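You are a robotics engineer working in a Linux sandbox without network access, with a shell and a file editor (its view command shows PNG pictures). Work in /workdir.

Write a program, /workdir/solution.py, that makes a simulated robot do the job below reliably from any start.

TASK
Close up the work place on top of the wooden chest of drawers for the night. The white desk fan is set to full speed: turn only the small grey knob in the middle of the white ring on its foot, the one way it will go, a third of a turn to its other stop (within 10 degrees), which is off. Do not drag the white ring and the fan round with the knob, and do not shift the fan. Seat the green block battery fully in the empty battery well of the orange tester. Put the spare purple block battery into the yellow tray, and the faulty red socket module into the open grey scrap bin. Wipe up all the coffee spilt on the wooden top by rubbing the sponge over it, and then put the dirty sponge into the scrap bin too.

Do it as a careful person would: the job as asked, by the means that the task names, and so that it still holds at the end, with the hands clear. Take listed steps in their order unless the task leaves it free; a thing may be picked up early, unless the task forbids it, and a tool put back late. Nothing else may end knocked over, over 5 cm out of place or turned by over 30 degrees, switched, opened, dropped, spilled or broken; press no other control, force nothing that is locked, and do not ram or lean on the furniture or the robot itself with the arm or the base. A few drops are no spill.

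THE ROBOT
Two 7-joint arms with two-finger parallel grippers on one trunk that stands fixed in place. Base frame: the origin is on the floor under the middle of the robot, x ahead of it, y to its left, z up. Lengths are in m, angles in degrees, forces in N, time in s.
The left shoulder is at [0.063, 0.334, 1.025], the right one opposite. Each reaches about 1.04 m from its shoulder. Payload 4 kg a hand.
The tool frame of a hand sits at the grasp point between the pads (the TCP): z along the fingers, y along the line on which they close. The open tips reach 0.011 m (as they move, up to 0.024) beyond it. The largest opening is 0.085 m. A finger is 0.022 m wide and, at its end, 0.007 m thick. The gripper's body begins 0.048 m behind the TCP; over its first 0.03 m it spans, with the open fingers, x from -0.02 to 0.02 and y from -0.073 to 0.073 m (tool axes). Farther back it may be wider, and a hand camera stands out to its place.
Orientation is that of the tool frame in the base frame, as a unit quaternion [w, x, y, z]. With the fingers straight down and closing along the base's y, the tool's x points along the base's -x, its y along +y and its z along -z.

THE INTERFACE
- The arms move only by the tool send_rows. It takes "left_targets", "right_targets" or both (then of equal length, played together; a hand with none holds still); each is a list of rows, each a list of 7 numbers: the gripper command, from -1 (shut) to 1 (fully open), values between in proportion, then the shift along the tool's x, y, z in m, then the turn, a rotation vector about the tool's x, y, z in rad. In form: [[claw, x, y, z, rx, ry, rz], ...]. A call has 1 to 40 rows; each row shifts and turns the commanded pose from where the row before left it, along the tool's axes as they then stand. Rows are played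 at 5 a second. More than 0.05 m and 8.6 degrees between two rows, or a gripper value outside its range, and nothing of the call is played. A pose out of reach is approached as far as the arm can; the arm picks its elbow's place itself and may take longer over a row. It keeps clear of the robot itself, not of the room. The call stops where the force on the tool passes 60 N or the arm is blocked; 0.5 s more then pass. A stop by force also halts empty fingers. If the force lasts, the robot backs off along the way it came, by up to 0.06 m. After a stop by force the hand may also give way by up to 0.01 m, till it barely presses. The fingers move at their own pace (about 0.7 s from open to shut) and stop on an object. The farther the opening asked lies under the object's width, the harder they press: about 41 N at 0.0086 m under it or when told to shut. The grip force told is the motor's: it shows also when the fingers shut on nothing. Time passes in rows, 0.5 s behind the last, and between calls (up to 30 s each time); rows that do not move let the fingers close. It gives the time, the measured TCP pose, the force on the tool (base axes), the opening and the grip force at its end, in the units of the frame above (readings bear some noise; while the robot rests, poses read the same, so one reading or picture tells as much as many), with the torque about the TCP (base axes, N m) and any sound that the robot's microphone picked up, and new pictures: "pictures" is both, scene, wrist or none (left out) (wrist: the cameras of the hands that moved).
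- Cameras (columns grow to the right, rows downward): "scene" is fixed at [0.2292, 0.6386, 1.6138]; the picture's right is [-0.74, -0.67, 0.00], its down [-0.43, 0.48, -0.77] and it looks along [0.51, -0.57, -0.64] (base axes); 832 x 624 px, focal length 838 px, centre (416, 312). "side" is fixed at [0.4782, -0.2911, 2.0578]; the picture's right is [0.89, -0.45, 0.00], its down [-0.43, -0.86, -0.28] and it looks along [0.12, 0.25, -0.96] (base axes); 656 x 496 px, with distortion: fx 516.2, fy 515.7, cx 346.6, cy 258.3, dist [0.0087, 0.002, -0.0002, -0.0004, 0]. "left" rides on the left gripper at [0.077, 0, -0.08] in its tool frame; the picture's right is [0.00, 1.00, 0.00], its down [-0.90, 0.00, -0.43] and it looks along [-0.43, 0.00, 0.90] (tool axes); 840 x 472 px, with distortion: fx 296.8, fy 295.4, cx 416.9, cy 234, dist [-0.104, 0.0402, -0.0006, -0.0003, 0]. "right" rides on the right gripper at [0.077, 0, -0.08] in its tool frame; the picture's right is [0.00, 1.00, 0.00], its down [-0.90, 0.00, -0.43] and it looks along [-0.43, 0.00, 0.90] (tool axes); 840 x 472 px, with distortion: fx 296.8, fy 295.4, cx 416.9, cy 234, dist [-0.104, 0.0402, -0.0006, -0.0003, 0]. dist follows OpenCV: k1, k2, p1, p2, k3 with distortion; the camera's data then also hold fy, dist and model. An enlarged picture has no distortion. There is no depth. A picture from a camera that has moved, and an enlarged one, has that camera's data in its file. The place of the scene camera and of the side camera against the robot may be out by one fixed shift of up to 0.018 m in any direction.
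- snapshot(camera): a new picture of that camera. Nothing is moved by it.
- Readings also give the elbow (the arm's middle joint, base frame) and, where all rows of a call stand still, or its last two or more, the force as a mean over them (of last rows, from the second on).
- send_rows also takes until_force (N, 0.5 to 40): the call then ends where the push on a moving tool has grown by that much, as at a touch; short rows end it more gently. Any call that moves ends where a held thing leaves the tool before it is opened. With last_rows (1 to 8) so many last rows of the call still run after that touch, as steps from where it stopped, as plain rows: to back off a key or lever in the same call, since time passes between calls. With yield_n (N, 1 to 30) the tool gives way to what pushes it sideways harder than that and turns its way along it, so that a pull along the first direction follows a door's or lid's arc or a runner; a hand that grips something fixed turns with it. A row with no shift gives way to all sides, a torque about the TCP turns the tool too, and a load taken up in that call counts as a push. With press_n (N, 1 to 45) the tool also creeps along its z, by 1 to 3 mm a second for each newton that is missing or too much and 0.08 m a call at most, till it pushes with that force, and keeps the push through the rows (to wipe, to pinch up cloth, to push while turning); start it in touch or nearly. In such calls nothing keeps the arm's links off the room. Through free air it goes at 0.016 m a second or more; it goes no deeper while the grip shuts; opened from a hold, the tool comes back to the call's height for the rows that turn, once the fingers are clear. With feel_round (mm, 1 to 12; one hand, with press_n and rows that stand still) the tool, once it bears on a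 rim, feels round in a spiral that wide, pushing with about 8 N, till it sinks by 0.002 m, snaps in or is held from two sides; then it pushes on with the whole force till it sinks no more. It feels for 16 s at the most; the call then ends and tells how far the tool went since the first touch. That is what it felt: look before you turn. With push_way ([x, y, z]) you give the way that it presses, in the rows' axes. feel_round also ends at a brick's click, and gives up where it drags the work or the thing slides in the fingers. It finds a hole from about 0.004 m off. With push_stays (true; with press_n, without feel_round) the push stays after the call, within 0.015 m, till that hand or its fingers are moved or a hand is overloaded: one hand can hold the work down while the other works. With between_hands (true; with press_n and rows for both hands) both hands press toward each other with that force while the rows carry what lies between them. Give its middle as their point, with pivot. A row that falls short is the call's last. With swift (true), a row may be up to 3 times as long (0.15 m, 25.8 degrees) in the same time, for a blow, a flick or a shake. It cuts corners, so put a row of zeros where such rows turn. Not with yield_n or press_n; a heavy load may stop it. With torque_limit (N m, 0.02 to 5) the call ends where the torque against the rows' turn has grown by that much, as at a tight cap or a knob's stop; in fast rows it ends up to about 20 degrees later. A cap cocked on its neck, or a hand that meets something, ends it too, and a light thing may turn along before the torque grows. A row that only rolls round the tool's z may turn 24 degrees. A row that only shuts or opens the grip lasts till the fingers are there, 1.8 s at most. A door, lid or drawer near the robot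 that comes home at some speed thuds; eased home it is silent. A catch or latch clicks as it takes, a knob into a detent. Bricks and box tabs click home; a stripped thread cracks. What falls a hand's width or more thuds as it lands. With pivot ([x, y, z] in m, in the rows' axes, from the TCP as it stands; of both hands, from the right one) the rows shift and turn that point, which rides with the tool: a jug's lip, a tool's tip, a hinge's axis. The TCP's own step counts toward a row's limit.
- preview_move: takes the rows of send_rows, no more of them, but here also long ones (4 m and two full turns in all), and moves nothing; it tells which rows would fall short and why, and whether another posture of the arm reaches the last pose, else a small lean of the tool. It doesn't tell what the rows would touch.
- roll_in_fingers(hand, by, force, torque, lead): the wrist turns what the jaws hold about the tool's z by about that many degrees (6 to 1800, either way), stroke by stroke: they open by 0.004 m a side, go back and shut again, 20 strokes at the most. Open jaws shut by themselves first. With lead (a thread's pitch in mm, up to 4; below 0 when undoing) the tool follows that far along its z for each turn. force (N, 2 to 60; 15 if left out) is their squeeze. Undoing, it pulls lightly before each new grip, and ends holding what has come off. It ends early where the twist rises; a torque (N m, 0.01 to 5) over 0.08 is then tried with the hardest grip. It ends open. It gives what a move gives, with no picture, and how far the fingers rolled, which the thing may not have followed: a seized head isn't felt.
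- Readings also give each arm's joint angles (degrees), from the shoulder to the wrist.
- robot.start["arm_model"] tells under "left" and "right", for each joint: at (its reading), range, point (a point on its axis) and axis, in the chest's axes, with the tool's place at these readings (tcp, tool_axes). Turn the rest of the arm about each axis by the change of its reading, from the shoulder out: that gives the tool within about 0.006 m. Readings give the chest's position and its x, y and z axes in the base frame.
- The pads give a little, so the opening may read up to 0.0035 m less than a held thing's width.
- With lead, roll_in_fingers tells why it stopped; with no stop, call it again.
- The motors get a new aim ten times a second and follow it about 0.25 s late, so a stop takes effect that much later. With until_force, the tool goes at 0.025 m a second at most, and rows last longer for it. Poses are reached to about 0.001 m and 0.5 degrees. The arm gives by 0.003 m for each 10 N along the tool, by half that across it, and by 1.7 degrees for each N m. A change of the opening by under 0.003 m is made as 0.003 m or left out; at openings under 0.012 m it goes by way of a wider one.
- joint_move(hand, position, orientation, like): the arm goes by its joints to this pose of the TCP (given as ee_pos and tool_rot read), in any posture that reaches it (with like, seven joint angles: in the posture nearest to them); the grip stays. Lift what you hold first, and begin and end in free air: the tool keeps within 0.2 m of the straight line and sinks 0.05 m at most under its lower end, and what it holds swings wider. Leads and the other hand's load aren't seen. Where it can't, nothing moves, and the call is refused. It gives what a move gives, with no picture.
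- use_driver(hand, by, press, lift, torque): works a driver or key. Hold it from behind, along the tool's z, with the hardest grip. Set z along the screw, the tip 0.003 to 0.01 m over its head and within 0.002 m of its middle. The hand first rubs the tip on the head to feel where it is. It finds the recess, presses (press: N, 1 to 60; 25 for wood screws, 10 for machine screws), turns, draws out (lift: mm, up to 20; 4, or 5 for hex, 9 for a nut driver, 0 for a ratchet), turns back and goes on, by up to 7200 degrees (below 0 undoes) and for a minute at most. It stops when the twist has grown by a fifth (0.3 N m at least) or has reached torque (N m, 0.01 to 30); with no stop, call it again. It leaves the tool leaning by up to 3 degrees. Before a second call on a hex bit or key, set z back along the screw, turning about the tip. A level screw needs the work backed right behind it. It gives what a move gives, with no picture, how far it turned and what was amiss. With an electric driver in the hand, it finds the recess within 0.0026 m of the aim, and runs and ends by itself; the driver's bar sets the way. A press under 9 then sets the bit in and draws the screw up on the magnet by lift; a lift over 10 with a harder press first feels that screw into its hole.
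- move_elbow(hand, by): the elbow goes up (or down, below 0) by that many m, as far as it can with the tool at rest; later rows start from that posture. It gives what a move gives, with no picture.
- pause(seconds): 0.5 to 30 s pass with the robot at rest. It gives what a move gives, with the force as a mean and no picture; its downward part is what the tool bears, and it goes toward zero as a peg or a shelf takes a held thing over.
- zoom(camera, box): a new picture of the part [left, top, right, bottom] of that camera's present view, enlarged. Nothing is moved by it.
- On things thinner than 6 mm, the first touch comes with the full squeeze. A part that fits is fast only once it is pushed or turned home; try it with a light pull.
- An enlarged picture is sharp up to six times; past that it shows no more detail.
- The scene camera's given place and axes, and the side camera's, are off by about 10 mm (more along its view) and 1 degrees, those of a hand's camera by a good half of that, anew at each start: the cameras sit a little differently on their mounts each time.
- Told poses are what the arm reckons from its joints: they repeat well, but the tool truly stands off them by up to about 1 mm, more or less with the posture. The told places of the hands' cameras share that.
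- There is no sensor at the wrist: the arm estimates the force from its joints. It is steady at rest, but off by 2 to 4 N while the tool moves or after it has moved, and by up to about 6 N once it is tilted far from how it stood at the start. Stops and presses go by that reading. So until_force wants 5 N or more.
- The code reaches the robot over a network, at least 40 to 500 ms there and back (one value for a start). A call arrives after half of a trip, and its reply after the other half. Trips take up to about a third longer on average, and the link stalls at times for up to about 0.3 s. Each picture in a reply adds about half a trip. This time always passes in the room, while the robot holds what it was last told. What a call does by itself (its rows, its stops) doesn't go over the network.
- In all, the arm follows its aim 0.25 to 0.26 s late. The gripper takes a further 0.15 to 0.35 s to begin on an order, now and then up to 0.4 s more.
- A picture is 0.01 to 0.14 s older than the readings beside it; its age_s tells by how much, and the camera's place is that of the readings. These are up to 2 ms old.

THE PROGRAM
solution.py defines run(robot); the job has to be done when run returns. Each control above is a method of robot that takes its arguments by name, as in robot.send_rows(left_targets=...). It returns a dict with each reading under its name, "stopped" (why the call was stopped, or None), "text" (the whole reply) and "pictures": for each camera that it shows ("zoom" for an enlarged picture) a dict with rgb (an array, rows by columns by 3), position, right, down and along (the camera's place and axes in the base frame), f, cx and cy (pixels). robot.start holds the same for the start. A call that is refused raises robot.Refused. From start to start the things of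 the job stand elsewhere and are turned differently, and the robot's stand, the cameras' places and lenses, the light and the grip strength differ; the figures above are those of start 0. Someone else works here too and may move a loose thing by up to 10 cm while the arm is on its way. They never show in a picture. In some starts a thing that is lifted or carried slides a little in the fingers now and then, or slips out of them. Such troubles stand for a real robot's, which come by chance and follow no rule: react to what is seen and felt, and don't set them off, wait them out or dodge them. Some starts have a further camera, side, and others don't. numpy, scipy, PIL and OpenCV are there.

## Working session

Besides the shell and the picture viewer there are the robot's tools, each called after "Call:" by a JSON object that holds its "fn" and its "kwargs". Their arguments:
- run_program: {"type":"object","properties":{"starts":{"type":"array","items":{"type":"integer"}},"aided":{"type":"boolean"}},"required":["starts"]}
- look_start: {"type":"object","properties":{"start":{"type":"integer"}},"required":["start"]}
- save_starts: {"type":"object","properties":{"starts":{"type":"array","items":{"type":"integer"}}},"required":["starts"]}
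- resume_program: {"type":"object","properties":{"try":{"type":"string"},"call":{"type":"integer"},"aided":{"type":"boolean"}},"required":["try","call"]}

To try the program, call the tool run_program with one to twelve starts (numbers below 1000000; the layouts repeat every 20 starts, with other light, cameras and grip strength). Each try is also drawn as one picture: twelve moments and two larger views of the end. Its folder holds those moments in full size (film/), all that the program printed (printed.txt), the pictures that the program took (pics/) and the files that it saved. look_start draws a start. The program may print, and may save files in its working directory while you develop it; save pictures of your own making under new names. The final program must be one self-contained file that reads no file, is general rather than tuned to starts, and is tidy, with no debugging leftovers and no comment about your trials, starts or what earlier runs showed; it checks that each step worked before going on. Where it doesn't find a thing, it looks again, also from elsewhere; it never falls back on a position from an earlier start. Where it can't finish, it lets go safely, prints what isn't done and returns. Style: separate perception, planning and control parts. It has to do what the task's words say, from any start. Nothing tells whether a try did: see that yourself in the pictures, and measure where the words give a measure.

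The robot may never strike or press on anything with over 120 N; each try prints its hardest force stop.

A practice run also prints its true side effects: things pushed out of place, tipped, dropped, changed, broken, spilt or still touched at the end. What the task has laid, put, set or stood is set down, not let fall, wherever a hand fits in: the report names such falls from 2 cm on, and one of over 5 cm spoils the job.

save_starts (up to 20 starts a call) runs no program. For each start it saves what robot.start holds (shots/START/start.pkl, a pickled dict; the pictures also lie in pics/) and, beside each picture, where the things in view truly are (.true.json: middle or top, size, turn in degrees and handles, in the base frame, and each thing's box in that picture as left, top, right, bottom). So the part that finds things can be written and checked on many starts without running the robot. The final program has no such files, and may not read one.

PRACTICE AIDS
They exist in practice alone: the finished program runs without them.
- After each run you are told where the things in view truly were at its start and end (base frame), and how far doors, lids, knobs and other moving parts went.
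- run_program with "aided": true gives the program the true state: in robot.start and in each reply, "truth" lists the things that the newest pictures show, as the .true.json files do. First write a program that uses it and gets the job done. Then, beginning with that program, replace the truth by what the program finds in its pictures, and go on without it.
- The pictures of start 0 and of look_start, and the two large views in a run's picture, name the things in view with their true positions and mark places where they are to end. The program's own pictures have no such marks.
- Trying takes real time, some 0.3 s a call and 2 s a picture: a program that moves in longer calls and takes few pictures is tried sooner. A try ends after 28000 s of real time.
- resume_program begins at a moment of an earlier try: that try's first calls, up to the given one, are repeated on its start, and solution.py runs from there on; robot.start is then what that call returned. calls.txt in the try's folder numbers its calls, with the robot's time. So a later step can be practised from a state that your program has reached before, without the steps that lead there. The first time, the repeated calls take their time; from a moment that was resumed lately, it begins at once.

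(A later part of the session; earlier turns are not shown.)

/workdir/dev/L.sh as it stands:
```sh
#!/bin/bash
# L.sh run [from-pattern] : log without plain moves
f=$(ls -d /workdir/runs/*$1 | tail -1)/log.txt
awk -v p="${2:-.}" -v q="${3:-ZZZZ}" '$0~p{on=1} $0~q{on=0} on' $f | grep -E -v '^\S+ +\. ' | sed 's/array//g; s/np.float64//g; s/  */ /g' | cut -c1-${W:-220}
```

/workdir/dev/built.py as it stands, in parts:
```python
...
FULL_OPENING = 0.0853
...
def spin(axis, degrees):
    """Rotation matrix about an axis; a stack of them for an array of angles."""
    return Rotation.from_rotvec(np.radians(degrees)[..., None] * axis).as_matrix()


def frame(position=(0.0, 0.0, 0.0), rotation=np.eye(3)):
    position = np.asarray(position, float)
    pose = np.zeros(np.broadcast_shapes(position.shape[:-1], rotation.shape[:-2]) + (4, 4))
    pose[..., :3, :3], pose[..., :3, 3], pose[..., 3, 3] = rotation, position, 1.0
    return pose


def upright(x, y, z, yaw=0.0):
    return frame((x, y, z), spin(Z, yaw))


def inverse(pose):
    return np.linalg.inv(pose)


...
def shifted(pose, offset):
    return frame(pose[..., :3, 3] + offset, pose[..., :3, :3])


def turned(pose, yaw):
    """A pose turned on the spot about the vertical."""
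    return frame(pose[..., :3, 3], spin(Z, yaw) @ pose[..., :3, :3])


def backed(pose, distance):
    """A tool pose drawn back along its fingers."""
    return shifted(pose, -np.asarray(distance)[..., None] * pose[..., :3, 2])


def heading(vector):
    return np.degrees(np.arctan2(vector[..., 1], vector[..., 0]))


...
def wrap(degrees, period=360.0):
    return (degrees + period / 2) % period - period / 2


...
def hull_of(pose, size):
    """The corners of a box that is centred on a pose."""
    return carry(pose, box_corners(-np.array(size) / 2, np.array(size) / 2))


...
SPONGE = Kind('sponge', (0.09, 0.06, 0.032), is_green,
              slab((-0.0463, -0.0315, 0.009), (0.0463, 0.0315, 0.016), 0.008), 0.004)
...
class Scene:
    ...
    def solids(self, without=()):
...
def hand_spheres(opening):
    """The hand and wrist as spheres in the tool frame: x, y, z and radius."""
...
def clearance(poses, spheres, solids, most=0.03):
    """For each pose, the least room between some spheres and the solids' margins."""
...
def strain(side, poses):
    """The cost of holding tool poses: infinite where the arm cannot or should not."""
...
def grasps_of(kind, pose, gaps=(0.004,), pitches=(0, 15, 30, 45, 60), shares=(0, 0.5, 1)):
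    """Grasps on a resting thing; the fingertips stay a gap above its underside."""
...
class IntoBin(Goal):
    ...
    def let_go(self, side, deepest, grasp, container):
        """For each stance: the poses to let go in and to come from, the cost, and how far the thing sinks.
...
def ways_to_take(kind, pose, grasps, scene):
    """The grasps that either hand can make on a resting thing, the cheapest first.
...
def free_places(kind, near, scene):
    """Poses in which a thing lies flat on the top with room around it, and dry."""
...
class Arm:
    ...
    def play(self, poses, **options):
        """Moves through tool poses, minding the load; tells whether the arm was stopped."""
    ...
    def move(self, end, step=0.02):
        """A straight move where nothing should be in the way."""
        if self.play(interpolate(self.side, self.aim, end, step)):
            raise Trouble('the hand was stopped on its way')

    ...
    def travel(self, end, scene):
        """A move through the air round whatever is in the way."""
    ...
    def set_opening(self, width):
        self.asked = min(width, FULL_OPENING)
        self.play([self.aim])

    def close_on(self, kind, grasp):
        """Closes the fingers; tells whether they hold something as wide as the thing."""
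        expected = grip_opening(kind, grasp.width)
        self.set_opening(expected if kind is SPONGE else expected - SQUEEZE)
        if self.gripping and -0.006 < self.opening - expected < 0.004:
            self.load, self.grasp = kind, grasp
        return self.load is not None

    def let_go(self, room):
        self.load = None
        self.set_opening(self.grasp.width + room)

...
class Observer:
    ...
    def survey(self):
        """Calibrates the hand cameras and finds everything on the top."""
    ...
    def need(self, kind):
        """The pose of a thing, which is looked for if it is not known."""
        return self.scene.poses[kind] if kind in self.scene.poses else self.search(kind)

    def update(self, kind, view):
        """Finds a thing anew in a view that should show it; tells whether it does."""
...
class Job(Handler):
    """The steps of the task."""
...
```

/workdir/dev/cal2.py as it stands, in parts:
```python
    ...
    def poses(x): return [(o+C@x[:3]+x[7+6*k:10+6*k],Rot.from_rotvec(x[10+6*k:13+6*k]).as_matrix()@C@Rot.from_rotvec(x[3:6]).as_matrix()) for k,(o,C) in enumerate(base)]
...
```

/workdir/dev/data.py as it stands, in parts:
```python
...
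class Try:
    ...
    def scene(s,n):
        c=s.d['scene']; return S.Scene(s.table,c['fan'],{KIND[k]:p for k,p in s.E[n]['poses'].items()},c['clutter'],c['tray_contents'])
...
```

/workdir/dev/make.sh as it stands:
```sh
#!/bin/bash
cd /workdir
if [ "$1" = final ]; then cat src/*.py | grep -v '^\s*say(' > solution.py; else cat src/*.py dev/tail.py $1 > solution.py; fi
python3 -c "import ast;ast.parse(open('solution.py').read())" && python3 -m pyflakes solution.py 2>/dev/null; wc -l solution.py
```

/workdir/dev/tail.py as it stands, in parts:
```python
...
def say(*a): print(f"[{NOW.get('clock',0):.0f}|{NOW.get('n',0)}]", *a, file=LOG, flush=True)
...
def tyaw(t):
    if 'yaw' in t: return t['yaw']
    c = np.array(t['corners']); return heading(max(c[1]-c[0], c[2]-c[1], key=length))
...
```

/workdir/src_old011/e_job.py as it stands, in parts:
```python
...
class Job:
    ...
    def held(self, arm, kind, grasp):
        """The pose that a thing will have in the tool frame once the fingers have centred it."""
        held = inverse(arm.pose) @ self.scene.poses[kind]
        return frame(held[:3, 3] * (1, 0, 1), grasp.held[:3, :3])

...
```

View /workdir/view/m.png

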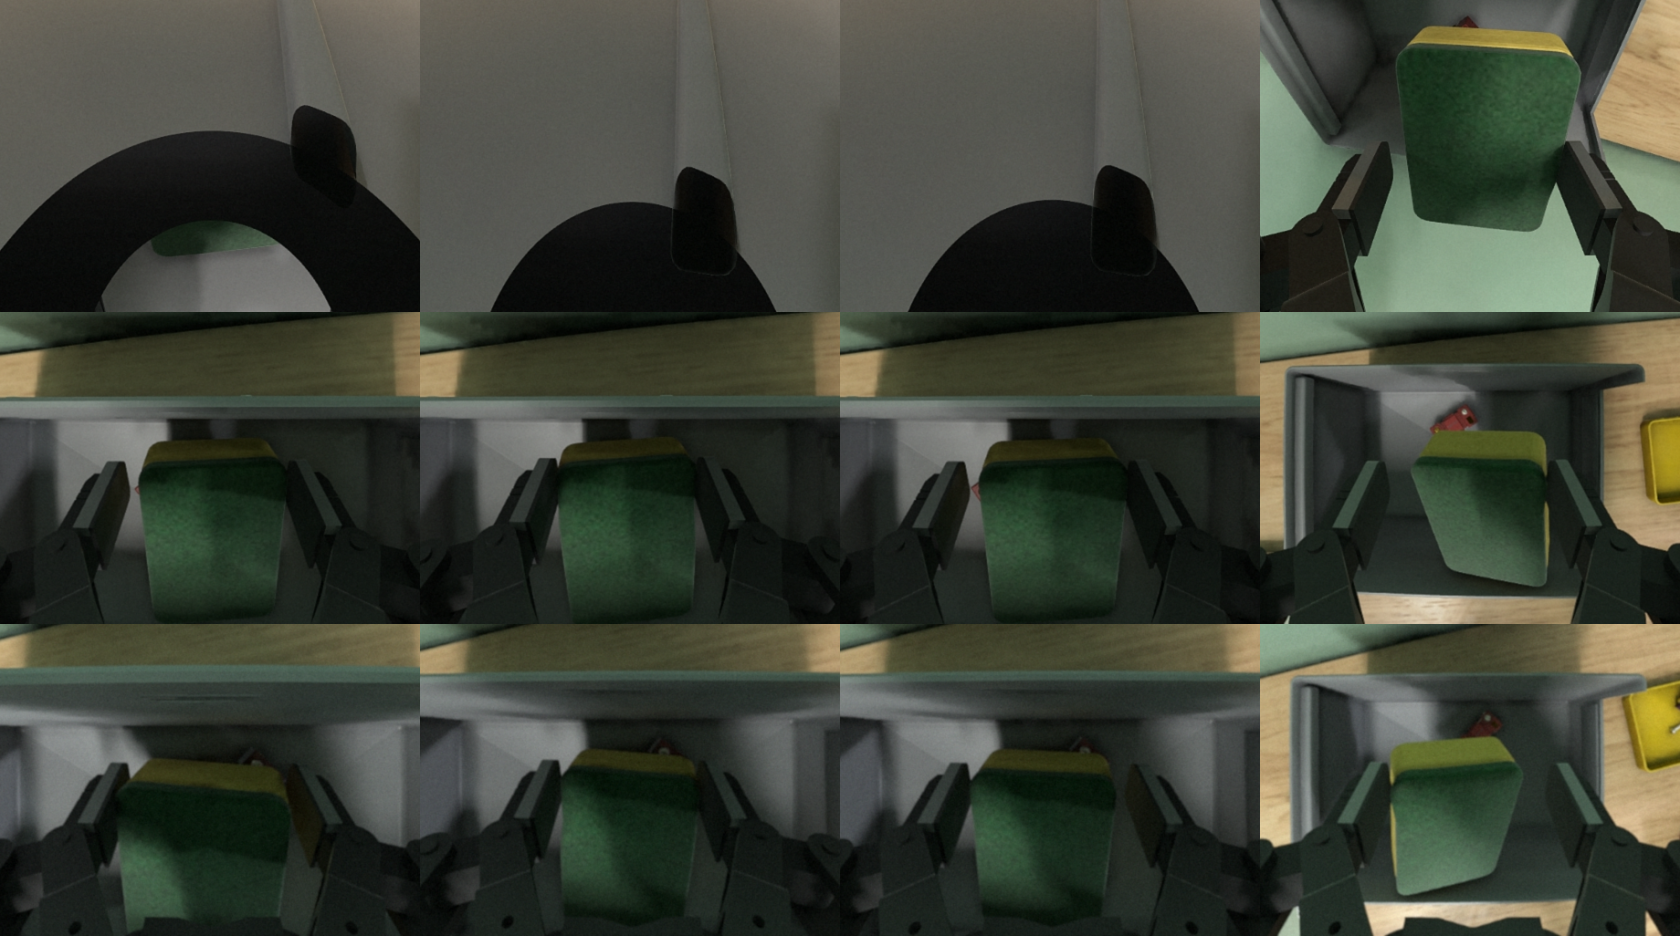

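```bash
cd /workdir && cat > dev/x_sq2.py <<'E'

def sp(robot, arm):
    robot.snapshot(camera=arm.side); t = TRUTH['sponge'][0]
    return upright(*t['centre'], tyaw(t))
def _run(robot):
    job = Job(robot); job.survey(); scene = job.scene; arm = job.arms['left']
    rnd = np.random.default_rng(int(abs(scene.fan[0, 3]) * 1e7) % 1000)
    pose = job.need(SPONGE); home = free_places(SPONGE, pose[:3, 3], scene)[0][:3, 3]
    for k in range(MODES):
        mode = 'ABA'[k % 3]
        scene.poses[SPONGE] = pose
        ways = [g for g in ways_to_take(SPONGE, pose, grasps_of(SPONGE, pose, pitches=(0, 15, 30, 45)), scene) if g.side == 'left' and g.width > 0.05]
        if not ways: say('NO WAY'); return
        g = ways[rnd.integers(len(ways))]
        arm.asked = 0.074; arm.travel(backed(g.tool(pose), 0.04), scene); arm.move(g.tool(pose), 0.01)
        if not arm.close_on(SPONGE, g): say('MISS', arm.opening); return
        del scene.poses[SPONGE]
        arm.move(shifted(arm.aim, 0.03 * Z), 0.01)
        for _ in range(300):
            tilt, roll, gap = rnd.uniform(5, 35), rnd.uniform(-15, 15), rnd.choice([-0.002, 0.002, 0.002, 0.008, 0.015])
            place = frame(home, pose[:3, :3]) @ frame(rotation=spin(Y, tilt * rnd.choice([-1, 1])) @ spin(X, roll))
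            place = shifted(place, (scene.table.height + gap - hull_of(place, SPONGE.size)[:, 2].min()) * Z)
            tool = place @ inverse(g.held); two = np.array([tool, shifted(tool, 0.05 * Z)])
            if np.isfinite(strain('left', two)).all() and clearance(two, hand_spheres(0.072), scene.solids()).min() > 0.001: break
        else: tool = g.tool(pose); two = np.array([tool, shifted(tool, 0.05 * Z)]); tilt = roll = gap = 0
        arm.travel(shifted(tool, 0.02 * Z), scene); arm.move(tool, 0.006)
        if mode == 'B': arm.let_go(0.002); arm.readings.update(robot.pause(seconds=0.5))
        arm.let_go(0.011); arm.readings.update(robot.pause(seconds=0.5)); arm.move(two[1], 0.012)
        pose = sp(robot, arm); snag = pose[2, 3] > 0.875
        say('RESULT', mode, 'SNAG' if snag else 'free', round(pose[2, 3], 3), 'p', round(np.degrees(np.arccos(min(1, abs(g.held[2, 2]))))), 'x', round(g.held[0, 3] * 1000), 'tilt', round(tilt), round(roll), 'gap', gap)
        if snag:
            flat = frame(home, pose[:3, :3]) ; flat = turned(flat, 180 * (abs(wrap(heading(flat[:, 0]) - heading(place[:, 0]))) > 90)) @ inverse(g.held)
            def regrip(): arm.move(tool, 0.012); arm.set_opening(0.05); arm.set_opening(0.071); arm.move(two[1], 0.012)
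            def dip(): arm.move(flat, 0.01); arm.move(shifted(flat, 0.05 * Z), 0.012)
            for name, act in (('regrip', regrip), ('dip', dip), ('open', lambda: arm.set_opening(FULL_OPENING)),
                              ('shake', lambda: arm.play([shifted(arm.aim, d * Z) for d in (0.04, 0, 0.04, 0, 0.04, 0)], swift=True)),
                              ('wait', lambda: arm.readings.update(robot.pause(seconds=20)))):
                act(); pose = sp(robot, arm); say('TRY', name, round(pose[2, 3], 3))
                if pose[2, 3] < 0.862: break
            else: return
        if abs(pose[2, 3] - 0.856) > 0.003: say('ODD'); return
MODES = 2
E
dev/make.sh dev/x_sq2.py
```

```text
2591 solution.py
```

Call:
{"fn": "run_program", "kwargs": {"starts": [213], "aided": true}}

```text
start 213: the program ran to its end; ended at 106 s after 58 calls; force stops 0; side effects: sponge was laid on the spill, not wiped over it; picture: runs/030_start213/film.png
truly, at the start (base frame, m): desk fan speed dial middle [0.697, -0.363, 0.887], turned to 120.0 degrees (shut 0.0, open 120.0); block battery middle [0.668, -0.175, 0.848], turned -19.0 degrees; battery well top [0.681, -0.065, 0.86], turned 180.0 degrees; block battery middle [0.742, -0.187, 0.848], turned -18.0 degrees; parts tray middle [0.84, -0.02, 0.848], turned -90.0 degrees; socket module middle [0.655, 0.079, 0.849], turned 106.0 degrees; scrap bin middle [0.868, 0.231, 0.902], turned -6.0 degrees; sponge middle [0.687, 0.357, 0.856]; desk fan vanes middle [0.724, -0.371, 1.105], turned to 48397.1 degrees (shut 0.0, open 180.0); tester switch middle [0.624, -0.024, 0.881], slid to 0.0 (shut 0.0, open 0.016); continuity tester middle [0.65, -0.04, 0.861], turned 180.0 degrees; desk fan middle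 [0.765, -0.382, 1.039], turned -105.0 degrees
truly, at the end (base frame, m): desk fan speed dial middle [0.697, -0.363, 0.887], turned to 120.0 degrees (shut 0.0, open 120.0); block battery middle [0.668, -0.175, 0.848], turned -19.0 degrees; battery well top [0.681, -0.065, 0.86], turned 180.0 degrees; block battery middle [0.742, -0.187, 0.848], turned -18.0 degrees; parts tray middle [0.84, -0.02, 0.848], turned -90.0 degrees; socket module middle [0.655, 0.079, 0.849], turned 106.0 degrees; scrap bin middle [0.868, 0.231, 0.902], turned -6.0 degrees; sponge middle [0.694, 0.35, 0.856]; kitchen scale tare button middle [0.584, 0.465, 0.859], slid to -0.0 (shut 0.0, open 0.002); kitchen scale middle [0.67, 0.52, 0.849], turned -90.0 degrees; desk fan vanes middle [0.724, -0.371, 1.105], turned to 493912.7 degrees (shut 0.0, open 180.0); desk fan middle [0.765, -0.382, 1.039], turned -105.0 degrees; top left drawer unit drawer middle [0.698, 0.344, 0.675], slid to 0.0 (shut 0.0, open 0.353); brass terminal screw middle [0.655, 0.096, 0.858], turned to 0.0 degrees (shut 0.0, open 720.0); silver terminal screw middle [0.664, 0.064, 0.858], turned to 0.0 degrees (shut 0.0, open 720.0); tester switch middle [0.624, -0.024, 0.881], slid to 0.0 (shut 0.0, open 0.016)
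truly, parts that move: desk fan speed dial turns from 0 (shut) to 120 (open) degrees: 120 at the start, 120 to 120 on the way, 120 at the end; desk fan vanes turns from 0 (shut) to 180 (open) degrees: 48397.1 at the start, 48397.1 to 493913 on the way, 493913 at the end; tester switch slides from 0 (shut) to 16 (open) mm: 0 at the start, 0 to 0 on the way, 0 at the end; kitchen scale tare button slides from 0 (shut) to 2 (open) mm: -0 at the start, -0 to -0 on the way, -0 at the end; brass terminal screw turns from 0 (shut) to 720 (open) degrees: 0 at the start, 0 to 0 on the way, 0 at the end; silver terminal screw turns from 0 (shut) to 720 (open) degrees: 0 at the start, 0 to 0 on the way, 0 at the end; top left drawer unit drawer slides from 0 (shut) to 353 (open) mm: 0 at the start, 0 to 0 on the way, 0 at the end; top right drawer unit drawer slides from 0 (shut) to 353 (open) mm: 0 at the start, 0 to 0 on the way, 0 at the end
```

```bash
cd /workdir && W=150 dev/L.sh 030_start213 | grep -v -E 'survey'
```

```text
[85|44] RESULT A free 0.856 p 30 x 16 tilt 29 12 gap -0.002
[105|58] RESULT B free 0.856 p 30 x -15 tilt 27 1 gap 0.002
[105|58] real 246 cpu 7
```

```bash
cd /workdir && cat dev/x_sq2.py && cat dev/make.sh && wc -l src/*.py
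```

```text
def sp(robot, arm):
    robot.snapshot(camera=arm.side); t = TRUTH['sponge'][0]
    return upright(*t['centre'], tyaw(t))
def _run(robot):
    job = Job(robot); job.survey(); scene = job.scene; arm = job.arms['left']
    rnd = np.random.default_rng(int(abs(scene.fan[0, 3]) * 1e7) % 1000)
    pose = job.need(SPONGE); home = free_places(SPONGE, pose[:3, 3], scene)[0][:3, 3]
    for k in range(MODES):
        mode = 'ABA'[k % 3]
        scene.poses[SPONGE] = pose
        ways = [g for g in ways_to_take(SPONGE, pose, grasps_of(SPONGE, pose, pitches=(0, 15, 30, 45)), scene) if g.side == 'left' and g.width > 0.05]
        if not ways: say('NO WAY'); return
        g = ways[rnd.integers(len(ways))]
        arm.asked = 0.074; arm.travel(backed(g.tool(pose), 0.04), scene); arm.move(g.tool(pose), 0.01)
        if not arm.close_on(SPONGE, g): say('MISS', arm.opening); return
        del scene.poses[SPONGE]
        arm.move(shifted(arm.aim, 0.03 * Z), 0.01)
        for _ in range(300):
            tilt, roll, gap = rnd.uniform(5, 35), rnd.uniform(-15, 15), rnd.choice([-0.002, 0.002, 0.002, 0.008, 0.015])
            place = frame(home, pose[:3, :3]) @ frame(rotation=spin(Y, tilt * rnd.choice([-1, 1])) @ spin(X, roll))
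            place = shifted(place, (scene.table.height + gap - hull_of(place, SPONGE.size)[:, 2].min()) * Z)
            tool = place @ inverse(g.held); two = np.array([tool, shifted(tool, 0.05 * Z)])
            if np.isfinite(strain('left', two)).all() and clearance(two, hand_spheres(0.072), scene.solids()).min() > 0.001: break
        else: tool = g.tool(pose); two = np.array([tool, shifted(tool, 0.05 * Z)]); tilt = roll = gap = 0
        arm.travel(shifted(tool, 0.02 * Z), scene); arm.move(tool, 0.006)
        if mode == 'B': arm.let_go(0.002); arm.readings.update(robot.pause(seconds=0.5))
        arm.let_go(0.011); arm.readings.update(robot.pause(seconds=0.5)); arm.move(two[1], 0.012)
        pose = sp(robot, arm); snag = pose[2, 3] > 0.875
        say('RESULT', mode, 'SNAG' if snag else 'free', round(pose[2, 3], 3), 'p', round(np.degrees(np.arccos(min(1, abs(g.held[2, 2]))))), 'x', round(g.held[0, 3] * 1000), 'tilt', round(tilt), round(roll), 'gap', gap)
        if snag:
            flat = frame(home, pose[:3, :3]) ; flat = turned(flat, 180 * (abs(wrap(heading(flat[:, 0]) - heading(place[:, 0]))) > 90)) @ inverse(g.held)
            def regrip(): arm.move(tool, 0.012); arm.set_opening(0.05); arm.set_opening(0.071); arm.move(two[1], 0.012)
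            def dip(): arm.move(flat, 0.01); arm.move(shifted(flat, 0.05 * Z), 0.012)
            for name, act in (('regrip', regrip), ('dip', dip), ('open', lambda: arm.set_opening(FULL_OPENING)),
                              ('shake', lambda: arm.play([shifted(arm.aim, d * Z) for d in (0.04, 0, 0.04, 0, 0.04, 0)], swift=True)),
                              ('wait', lambda: arm.readings.update(robot.pause(seconds=20)))):
                act(); pose = sp(robot, arm); say('TRY', name, round(pose[2, 3], 3))
                if pose[2, 3] < 0.862: break
            else: return
        if abs(pose[2, 3] - 0.856) > 0.003: say('ODD'); return
MODES = 2
#!/bin/bash
cd /workdir
if [ "$1" = final ]; then cat src/*.py | grep -v '^\s*say(' > solution.py; else cat src/*.py dev/tail.py $1 > solution.py; fi
python3 -c "import ast;ast.parse(open('solution.py').read())" && python3 -m pyflakes solution.py 2>/dev/null; wc -l solution.py
   176 src/a_geometry.py
   294 src/b1_views.py
   524 src/b2_things.py
   699 src/c_planning.py
   195 src/d_control.py
   591 src/e_job.py
  2479 total
```

```bash
cd /workdir && cat src/e_job.py
```

```text
# ======================================================================================
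# The job
# ======================================================================================

LOOKOUTS = {'left': [tool_pose((0.56, 0.12, 1.14), 180, 30), tool_pose((0.62, 0.12, 1.06), 80, 10),
                     tool_pose((0.76, 0.16, 1.14), 180, 42), tool_pose((0.66, 0.22, 1.06), 265, 22)],
            'right': [tool_pose((0.56, -0.12, 1.14), 180, 30), tool_pose((0.62, -0.02, 1.04), 100, 10),
                      tool_pose((0.66, -0.10, 1.04), 265, 20), tool_pose((0.53, -0.33, 1.02), 215, 20)]}
ATTEMPTS = 8
KNOB_TRAVEL = 120.0


class Observer:
    """Moves the hand cameras about and keeps the scene up to date."""

    def __init__(self, robot):
        readings = dict(robot.start)
        self.arms = {side: Arm(robot, side, readings) for side in SIDES}
        self.scene, self.tumbled, self.last_seen = None, set(), {}

    def parked(self, arm):
        return not differ(arm.aim, PARK[arm.side], 0.01, 5.0)

    def park(self, arm):
        if self.parked(arm):
            return
        if self.scene:
            arm.travel(PARK[arm.side], self.scene)
        else:
            arm.follow([PARK[arm.side]])

    def use(self, side):
        """Parks the other arm and gives this one."""
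        for arm in self.arms.values():
            if arm.side != side:
                self.park(arm)
        return self.arms[side]

    def survey(self):
        """Calibrates the hand cameras and finds everything on the top."""
        views = []
        for arm in self.arms.values():
            with suppress(arm.robot.Refused):
                if arm.aim[0, 3] < PARK[arm.side][0, 3]:
                    arm.unfold(PARK[arm.side])
            self.park(arm)
        for offset in ((0, 0, 0), (-0.02, 0.02, 0.0), (-0.02, 0.0, 0.02)):
            views = views[-8:]
            for side, lookouts in LOOKOUTS.items():
                arm = self.use(side)
                for lookout in lookouts:
                    arm.follow([shifted(lookout, offset)])
                    views.append(arm.look())
            scene = Scene(find_table(views, calibrate(views)))
            scene.fan = find_fan(views, scene.table)
            for kind in (BIN, TESTER, TRAY) + LOOSE:
                pose = locate(kind, views, scene.table, scene.poses)
                say('survey', kind.name, pose is not None and versus(kind, pose))
                if pose is not None:
                    scene.poses[kind] = pose
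            if scene.fan is not None and BIN in scene.poses:
                scene.clutter = find_clutter(views, scene.table, scene.hulls())
                scene.coffee = spill(find_coffee(views, scene.table, scene.hulls()))
                if TRAY in scene.poses:
                    scene.tray_contents = find_tray_contents(views, scene.poses[TRAY])
                self.scene = scene
                return
        raise Trouble('the fan and the scrap bin were not both found')

    def look_at(self, points, earlier=()):
        """A view of some points from a new place, by the laden hand or else the better placed one."""
        options = []
        for arm in [arm for arm in self.arms.values() if arm.load] or self.arms.values():
            beyond = self.scene.table.low[0] + 0.04 if arm.load else -np.inf
            option = vantage(arm.side, points, self.scene, arm.aim, arm.spheres(), arm.lens.past(arm.hidden()),
                             [view.eye for view in earlier], beyond)
            if option:
                options.append((option[0] + 0.006 * self.parked(arm), arm.side, option[1]))
        if not options:
            return None
        _, side, pose = min(options, key=lambda option: option[0])
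        arm = self.use(side)
        arm.travel(pose, self.scene)
        return arm.look()

    def explore(self, points):
        """Views that together show some points of the top, as far as they lie open."""
        scene, views = self.scene, []
        points = points[clearance(frame(points), np.array([[0, 0, 0.01, 0.008]]), scene.solids(['table'])) > 0]
        while len(points) and len(views) < 4:
            view = self.look_at(points, views)
            if view is None:
                break
            views.append(view)
            unseen = points[~view.without(scene.hulls()).shows(points)]
            say('explore', len(points), len(unseen))
            if len(unseen) == len(points):
                break
            points = unseen
        return views

    def find(self, kind, views):
        scene = self.scene
        views = [view.without([hull_of(*box) for box in scene.clutter]) for view in views]
        return locate(kind, views, scene.table, scene.others(kind), kind in self.tumbled)

    def search(self, kind):
        """Looks for a thing from several sides around where it was last, and then all over the top."""
        scene, table = self.scene, self.scene.table
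        if kind in scene.poses:
            self.last_seen[kind] = scene.poses[kind][:3, 3] if kind is BIN else scene.poses.pop(kind)[:3, 3]
        places, views = ([self.last_seen[kind]] * 3 if kind in self.last_seen else []) + table.sections(), []
        while places and len(views) < 14:
            view = self.look_at(table.around(places.pop(0), 0.1, kind.size[2]), views)
            if view is None:
                continue
            views.append(view)
            pose = self.find(kind, views)
            say('search', kind.name, len(views), pose is not None and versus(kind, pose))
            if pose is not None and len(closest(views, pose[:3, 3], 2)) == 2:
                scene.poses[kind] = pose
                if kind is TRAY and PURPLE in scene.poses:
                    scene.tray_contents = find_tray_contents(views, pose)
                return pose
            if pose is not None:
                places.insert(0, pose[:3, 3])
        raise Trouble(f'the {kind.name} was not found')

    def need(self, kind):
        """The pose of a thing, which is looked for if it is not known."""
        return self.scene.poses[kind] if kind in self.scene.poses else self.search(kind)

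    def update(self, kind, view):
        """Finds a thing anew in a view that should show it; tells whether it does."""
        scene = self.scene
        pose = relocate(kind, [view], scene.table, scene.others(kind), scene.poses[kind])
        say('seen', kind.name, pose is not None and versus(kind, pose))
        if pose is not None:
            scene.poses[kind] = pose
        return pose is not None

    def notice_changes(self, view, busy_with):
        """Notes other things that a view shows in a new place; tells whether there are any."""
        scene, changed = self.scene, False
        for kind in [kind for kind in scene.poses if kind is not BIN and kind not in busy_with]:
            pose = self.find(kind, [view])
            if (pose is not None and 0.02 < length((pose - scene.poses[kind])[:2, 3]) < 0.15
                    and length(pose[:3, 3] - view.tool[:3, 3]) < 0.2 and view.shows(hull_of(pose, kind.size)).mean() > 0.7):
                say('NOTICED', kind.name, delta(pose, scene.poses[kind]), versus(kind, pose))
                scene.poses[kind], changed = pose, True
        return changed

    def glance(self):
        """A view by the hand that is at work, from where it stands."""
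        return min(self.arms.values(), key=self.parked).look()

    def seen_in_bin(self, kind):
        container, views = self.scene.poses[BIN], [self.glance()]
        floor = carry(container, level_grid(-0.045, 0.035, ((-0.035, 0.036), (-0.07, 0.071))).reshape(-1, 3))
        while not lies_in_bin(kind, views[-1], container):
            views.append(self.look_at(floor, views) if len(views) < 3 else None)
            if views[-1] is None:
                return False
        return True


class Handler(Observer):
    """Takes things and lays them down, checking each move."""

    def __init__(self, robot):
        super().__init__(robot)
        self.rested, self.close_up = None, None

    def holder(self, kind):
        return next((arm for arm in self.arms.values() if arm.load is kind), None)

    def take(self, goal, may_regrasp):
        """Picks a thing up for a goal; gives the arm and the transfer."""
        kind, scene, strict = goal.kind, self.scene, True
        for _ in range(ATTEMPTS):
            pose = self.need(kind)
            transfer = plan_transfer(goal, pose, scene, None, may_regrasp)
            say('plan', kind.name, describe(transfer))
            if transfer is None:
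                del scene.poses[kind]
                raise Trouble(f'no way was found to take the {kind.name}')
            arm, grasp = self.use(transfer.grasp.side), transfer.grasp
            if self.approach(arm, kind, grasp, strict) and self.pick(arm, kind, grasp.made(arm.pose, scene.poses[kind])):
                return arm, transfer
            say('MISSED', kind.name, arm.opening)
            arm.set_opening(grasp.width + grasp.room)
            arm.withdraw(scene.table)
            if not self.update(kind, arm.look()):
                self.search(kind)
            stayed = not moved(scene.poses[kind], pose, 0.006, 8.0)
            if stayed and not strict:
                scene.shunned.append(grasp.tool(pose))
            strict = not stayed
        raise Trouble(f'the {kind.name} could not be taken')

    def approach(self, arm, kind, grasp, strict):
        """Brings the open fingers round a thing, looking on the way; fails if it has been moved.

        If strict, it also fails where a picture does not show the thing well.
        """
        scene, planned = self.scene, self.scene.poses[kind]

        def still_there(view):
            return (self.update(kind, view) or not strict) and not differ(scene.poses[kind], planned, 0.006, 8.0)

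        arm.asked = min(grasp.width + grasp.room, FULL_OPENING)
        arm.travel(within_reach(arm.side, backed(grasp.tool(planned), HOVER)), scene)
        view = arm.look()
        if not still_there(view) or strict and self.notice_changes(view, [kind]):
            return False
        arm.move(backed(grasp.tool(scene.poses[kind]), 0.03))
        if not still_there(arm.look()) or arm.feel(grasp.tool(scene.poses[kind])):
            return False
        return still_there(arm.look()) and not differ(arm.pose, grasp.tool(scene.poses[kind]), 0.004, 6.0)

    def pick(self, arm, kind, grasp):
        """Closes the fingers and lifts what is between them; tells whether it is the thing."""
        if not arm.close_on(kind, grasp):
            return False
        self.rested = self.scene.poses.pop(kind)
        self.last_seen[kind] = self.rested[:3, 3]
        if kind is GREEN:
            self.close_up = self.look_at_load(arm), grasp.held
        arm.move(shifted(arm.aim, 0.012 * Z), 0.006)
        arm.move(within_reach(arm.side, shifted(arm.aim, 0.03 * lift_way(arm.aim))), 0.01)
        return True

    def check_hold(self, arm):
        """Notes how far the green battery has slid in the fingers."""
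        arm.grasp = replace(arm.grasp, held=find_held(GREEN, *self.close_up, self.look_at_load(arm)))
        say('held', true_held(arm))

    @staticmethod
    def look_at_load(arm):
        return arm.zoom(arm.look(), hull_of(arm.pose @ arm.grasp.held, arm.load.size))

    def fetch(self, goal):
        """Gets a thing into a hand so that it suits its goal; gives the arm and the transfer."""
        for regrasps in range(4):
            arm = self.holder(goal.kind)
            if arm:
                transfer = plan_transfer(goal, self.rested, self.scene, arm.grasp, not regrasps)
                transfer = transfer or plan_set_down(goal.kind, self.rested, self.scene, arm.grasp)
                say('plan on', describe(transfer))
            else:
                arm, transfer = self.take(goal, not regrasps)
            if transfer.goal is goal:
                return arm, transfer
            self.deliver(arm, transfer)
        raise Trouble(f'no suitable grip on the {goal.kind.name} was found')

    def line_up(self, arm, transfer):
        """Looks at the goal from above; gives the transfer as it then fits, or None."""
        scene, goal = self.scene, transfer.goal
        arm.travel(within_reach(arm.side, backed(transfer.release.entry, goal.stand_off)), scene)
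        view = arm.look()
        changed = self.notice_changes(view, [goal.container])
        if goal.container is None:
            return None if changed else transfer
        planned = scene.poses[goal.container]
        if not self.update(goal.container, view):
            if moved(self.search(goal.container), planned, 0.012, 6.0):
                return None
        elif goal.container is TESTER:
            top = hull_of(scene.poses[TESTER], TESTER.size)[1::2]
            scene.poses[TESTER] = sharpen(TESTER, scene.poses[TESTER], [arm.zoom(view, top)])
            say('zoomed', versus(TESTER, scene.poses[TESTER]))
        if goal.container is TESTER:
            self.check_hold(arm)
        elif not changed and not moved(scene.poses[goal.container], planned, 0.004, 2.0):
            return transfer
        return next(iter(transfers(goal, [arm.grasp], self.rested, scene)), None)

    def deliver(self, arm, transfer):
        """Sets the thing in the hand down as planned, or keeps it if the way is not free."""
        transfer = self.line_up(arm, transfer)
        if transfer is None:
            return
        scene, goal, release = self.scene, transfer.goal, transfer.release
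        arm.travel(release.entry, scene)
        if goal.container is TESTER:
            arrived = self.enter_well(arm, transfer.place)
        else:
            arm.feel(release.pose)
            arrived = arm.pose[2, 3] - release.pose[2, 3] < goal.leeway(release)
        say('release', arrived, delta(arm.pose, release.pose), 'fall', round(release.fall * 1000), true_low(goal.kind))
        if arrived and self.let_go(arm, release, goal.room):
            scene.poses[goal.kind] = settled(goal.kind, transfer.place)
        else:
            scene.shunned.append(release.pose)
        arm.move(release.entry, 0.015)
        say('after', true_low(goal.kind))

    @staticmethod
    def let_go(arm, release, room):
        """Opens the fingers; tells whether the thing has left them.

        Foam that clings to a finger follows it as it opens, and is then raised a little till it comes off.
        """
        if arm.load is not SPONGE:
            arm.let_go(room)
            return True
        way = release.entry[:3, 3] - arm.pose[:3, 3]
        rise = np.clip(0.045 - release.fall - (arm.pose - release.pose)[2, 3], 0.01, 0.022)
        perch = shifted(arm.pose, rise / way[2] * way)
        for _ in range(12):
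            arm.let_go(0.002)
            before = arm.look()
            arm.let_go(room)
            if not sponge_stirred(before, arm.look(before.gains)):
                return True
            arm.move(perch)
        return not arm.close_on(SPONGE, arm.grasp)

    def enter_well(self, arm, place):
        """Brings the battery into the mouth of the well; tells whether both its ends are in."""
        tester = self.scene.poses[TESTER]
        for sideways in (0.0, 0.002, -0.002, 0.0035, -0.0035):
            above, *way = way_into_well(tester @ WELL, place, sideways) @ inverse(arm.grasp.held)
            arm.feel(above)
            arm.settle(above, 0.0005)
            for pose in way:
                if arm.feel(pose):
                    break
            self.check_hold(arm)
            underside = np.sort(hull_of(arm.pose @ arm.grasp.held, GREEN.size)[:, 2])[:4]
            say('well', sideways, delta(arm.pose, way[-1]), (underside - tester[2, 3] - TESTER.size[2] / 2) * 1000)
            if underside.max() < tester[2, 3] + TESTER.size[2] / 2 - 0.002:
                return True
            arm.move(shifted(arm.aim, 0.016 * Z), 0.006)
        return False

    def lost(self, kind):
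        """Gets the hand clear after a slip and notes where to look for the thing."""
        for arm in self.arms.values():
            if not self.parked(arm):
                self.last_seen[kind] = (arm.pose @ arm.grasp.held)[:3, 3]
                arm.let_go(RELEASE_ROOM)
                arm.withdraw(self.scene.table)
        self.tumbled.add(kind)

    def bring(self, goal, arrived):
        """Brings a thing to its goal, and again until arrived(kind) finds it there."""
        for _ in range(ATTEMPTS):
            try:
                self.need(goal.container)
                if not self.holder(goal.kind) and arrived(goal.kind):
                    return
                self.deliver(*self.fetch(goal))
            except Slipped:
                say('SLIP', goal.kind.name, true_low(goal.kind))
                self.lost(goal.kind)
        raise Trouble(f'the {goal.kind.name} did not get into the {goal.container.name}')

    def regroup(self):
        """Frees the hands from what they touch, so that a step can be begun anew."""
        for arm in self.arms.values():
            if arm.gripping and not arm.load:
                arm.set_opening(arm.opening + 0.02)
            if self.scene:
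                arm.withdraw(self.scene.table)

    def free_hands(self):
        """Lays whatever is still held on a free spot of the top."""
        for arm in self.arms.values():
            for _ in range(3):
                if arm.load:
                    self.deliver(arm, plan_set_down(arm.load, self.rested, self.scene, arm.grasp))

    def stand_clear(self):
        for arm in self.arms.values():
            self.park(arm)


class Job(Handler):
    """The steps of the task."""

    def __init__(self, robot):
        super().__init__(robot)
        self.full_speed = None

    # ---- The fan ----

    def switch_fan_off(self):
        scene = self.scene
        arm = self.use('right' if scene.fan[1, 3] < 0 else 'left')
        centre = scene.fan[:3, 3] + KNOB_HEIGHT * Z
        azimuth = heading(centre - SHOULDER[arm.side])
        gate = tool_pose(centre - 0.16 * direction(azimuth) + 0.137 * Z, azimuth + 180, 25, azimuth)
        if length(arm.aim[:3, 3] - centre) > 0.12:
            arm.travel(gate, scene)
            arm.follow([at_knob(centre, azimuth, 0.08)])
        for attempt in range(ATTEMPTS):
            arm.sweep(round_knob(arm.aim, centre, azimuth + (0, -12, 12)[attempt % 3] * (attempt > 1), 0.08))
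            arm.set_opening(FULL_OPENING)
            view = arm.zoom(arm.look(), centre + circle(0.03, 0.0))
            knob = fit_knob([view], centre)
            if knob is None:
                continue
            centre, fin = knob, fin_heading(view, knob)
            if self.full_speed is None:
                self.full_speed = fin
                error = wrap(fin + KNOB_TRAVEL - heading(scene.fan[:, 0]), 180.0)
                scene.fan = turned(shifted(scene.fan, centre - scene.fan[:3, 3] - KNOB_HEIGHT * Z), np.clip(error, -15, 15))
            left = KNOB_TRAVEL / 2 - wrap(fin - self.full_speed - KNOB_TRAVEL / 2, 180.0)
            say('knob', centre, fin, left, heading(scene.fan[:, 0]))
            if left < 6.0:
                arm.raise_elbow(0.02)
                arm.follow([gate])
                return
            strokes = int(np.ceil(left / 65.0))
            for _ in range(strokes):
                self.turn_knob(arm, centre, (left - 3.0) / strokes)
        raise Trouble('the knob was not seen at its other stop')

    def turn_knob(self, arm, centre, angle):
        """Grips the knob from the side, above the white ring, and swings round its axis."""
        first = heading(self.scene.fan[:, 0]) - 30.0
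        arm.set_opening(2 * KNOB_RADIUS + 0.023)
        arm.sweep(round_knob(arm.aim, centre, first, 0.05))
        arm.move(at_knob(centre, first), 0.01)
        arm.set_opening(2 * KNOB_RADIUS - 0.0025)
        if arm.gripping and abs(arm.opening - 2 * KNOB_RADIUS) < 0.005:
            arm.play(round_knob(arm.aim, centre, first + angle))
        arm.set_opening(2 * KNOB_RADIUS + 0.023)
        arm.move(backed(arm.aim, 0.05))

    # ---- The batteries and the module ----

    def seat_battery(self):
        self.bring(IntoWell(GREEN), self.seated)

    def seated(self, kind):
        """Presses on both ends of the battery; takes it out again if it stands proud."""
        scene = self.scene
        well = scene.poses[TESTER] @ WELL
        if length((self.need(kind) - well)[:2, 3]) > 0.012:
            return False
        side, touches = plan_touches(carry(well, [(x, 0, kind.size[2] / 2) for x in (-0.016, 0.016)]), scene)
        arm = self.use(side)
        arm.withdraw(scene.table)
        arm.set_opening(0.0)
        heights = np.array([self.probe(arm, touch) for touch in touches])
        say('probe', heights * 1000, true_low(GREEN))
        arm.withdraw(scene.table)
        arm.set_opening(FULL_OPENING)
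        scene.poses[kind] = well
        if np.abs(heights).max() < 0.003 and np.ptp(heights) < 0.002:
            return True
        if heights.max() < 0 or not self.pull_out(kind, well, heights):
            self.tumbled.add(kind)
            self.search(kind)
        return False

    def probe(self, arm, touch):
        """Presses down with the fingertips; gives how much too high they stop."""
        above = shifted(touch, 0.022 * Z)
        arm.travel(above, self.scene)
        arm.feel(shifted(touch, -0.008 * Z))
        height = arm.pose[2, 3] - touch[2, 3]
        arm.move(above, 0.008)
        return height

    def pull_out(self, kind, well, heights):
        """Takes a battery that sticks askew in the well by its raised end, and lays it down."""
        slope = np.degrees(np.arctan2(heights[0] - heights[1], 0.032))
        end = well @ frame((-0.01 * np.sign(slope), 0.0, 0.008))
        for grasp in ways_to_take(kind, end, IntoWell(kind).grasps(end), self.scene)[:1]:
            arm = self.use(grasp.side)
            arm.set_opening(grasp.width + grasp.room)
            arm.travel(shifted(grasp.tool(end), 0.025 * Z), self.scene)
            arm.feel(shifted(grasp.tool(end), -0.0015 * Z))
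            if self.pick(arm, kind, replace(grasp, held=inverse(arm.pose) @ well @ frame(heights.mean() * Z, spin(Y, slope)))):
                self.free_hands()
                return True
            arm.set_opening(grasp.width + grasp.room)
            arm.withdraw(self.scene.table)
        return False

    def store_spare(self):
        self.bring(IntoTray(PURPLE), self.in_tray)

    def in_tray(self, kind):
        tray = self.scene.poses[TRAY]
        if within(tray, TRAY.size, self.need(kind)[None, :3, 3])[0] and not self.update(kind, self.glance()):
            self.search(kind)
        return within(tray, TRAY.size, hull_of(self.scene.poses[kind], kind.size)).all()

    def scrap_module(self):
        self.bring(IntoBin(MODULE), self.in_bin)

    def in_bin(self, kind):
        def over_bin(place, margin=0.0):
            return within(poses[BIN], BIN.size, place[None], margin)[0]

        poses = self.scene.poses
        if kind in poses and over_bin(poses[kind][:3, 3]):
            self.last_seen[kind] = poses.pop(kind)[:3, 3]
        if kind not in poses and over_bin(self.last_seen.get(kind, poses[BIN][:3, 3]), 0.1) and self.seen_in_bin(kind):
            return True
        return over_bin(self.need(kind)[:3, 3])

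    # ---- The coffee ----

    def wipe_up_coffee(self):
        scene, table = self.scene, self.scene.table
        for section in table.sections():
            if not len(scene.coffee):
                scene.coffee = spill(find_coffee(self.explore(table.around(section, 0.1)), table, scene.hulls()))
        if not len(scene.coffee):
            raise Trouble('no coffee was found')
        area = table.near(scene.coffee, 0.04)
        for _ in range(ATTEMPTS):
            try:
                self.rub(self.holder(SPONGE) or self.fetch(ForWiping(SPONGE))[0])
                views = self.explore(area)
            except Slipped:
                say('SLIP', 'sponge', true_low(SPONGE))
                self.lost(SPONGE)
                continue
            if not views:
                raise Trouble('the wiped place could not be looked at')
            wet = [patch for patch in find_coffee(views, table, scene.hulls())
                   if length(area - patch.mean(axis=0)).min() < 0.015]
            say('coffee left', [(len(patch), patch.mean(axis=0).round(3)) for patch in wet])
            scene.coffee = np.vstack([np.zeros((0, 3))] + wet)
            if not wet:
                return
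        raise Trouble('some coffee is left')

    def rub(self, arm):
        """Rubs the sponge to and fro over the coffee."""
        scene = self.scene
        strokes, _ = plan_strokes(arm.side, arm.grasp, self.rested, scene.coffee[::2], scene)
        say('strokes', len(strokes), _)
        if not strokes:
            self.free_hands()
        for start, end in strokes:
            arm.travel(shifted(start, 0.025 * Z), scene)
            arm.feel(shifted(start, -0.004 * Z), 12.0)
            say('press', round(1000 * (arm.pose[2, 3] - start[2, 3]), 1), arm.readings[arm.side + '_wrist_force'])
            start, end = (shifted(pose, (arm.aim[2, 3] - pose[2, 3]) * Z) for pose in (start, end))
            arm.move(end, 0.015)
            arm.move(start, 0.015)
            arm.move(shifted(start, 0.03 * Z))

    def scrap_sponge(self):
        self.bring(IntoBin(SPONGE), self.in_bin)


def carry_out(robot, job, step):
    """Tries a step up to three times; gives what went wrong, or None."""
    fault = None
    for _ in range(3):
        try:
            if fault:
                job.regroup()
            step()
            return None
        except (Trouble, robot.Refused) as trouble:
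            say('TROUBLE', trouble)
            fault = trouble
    return fault


def run(robot):
    job = Job(robot)
    steps = {'switch the fan off': job.switch_fan_off,
             'seat the green battery in the tester': job.seat_battery,
             'put the purple battery into the tray': job.store_spare,
             'put the red module into the scrap bin': job.scrap_module,
             'wipe up the coffee': job.wipe_up_coffee,
             'put the sponge into the scrap bin': job.scrap_sponge}
    blind = carry_out(robot, job, job.survey)
    for name, step in steps.items():
        say('=====', name)
        fault = blind or carry_out(robot, job, step)
        if fault:
            print(f'Not done: {name} ({fault}).')
            carry_out(robot, job, job.regroup)
            carry_out(robot, job, job.free_hands)
    fault = carry_out(robot, job, job.stand_clear)
    if fault:
        print(f'Not done: take the hands away ({fault}).')
```

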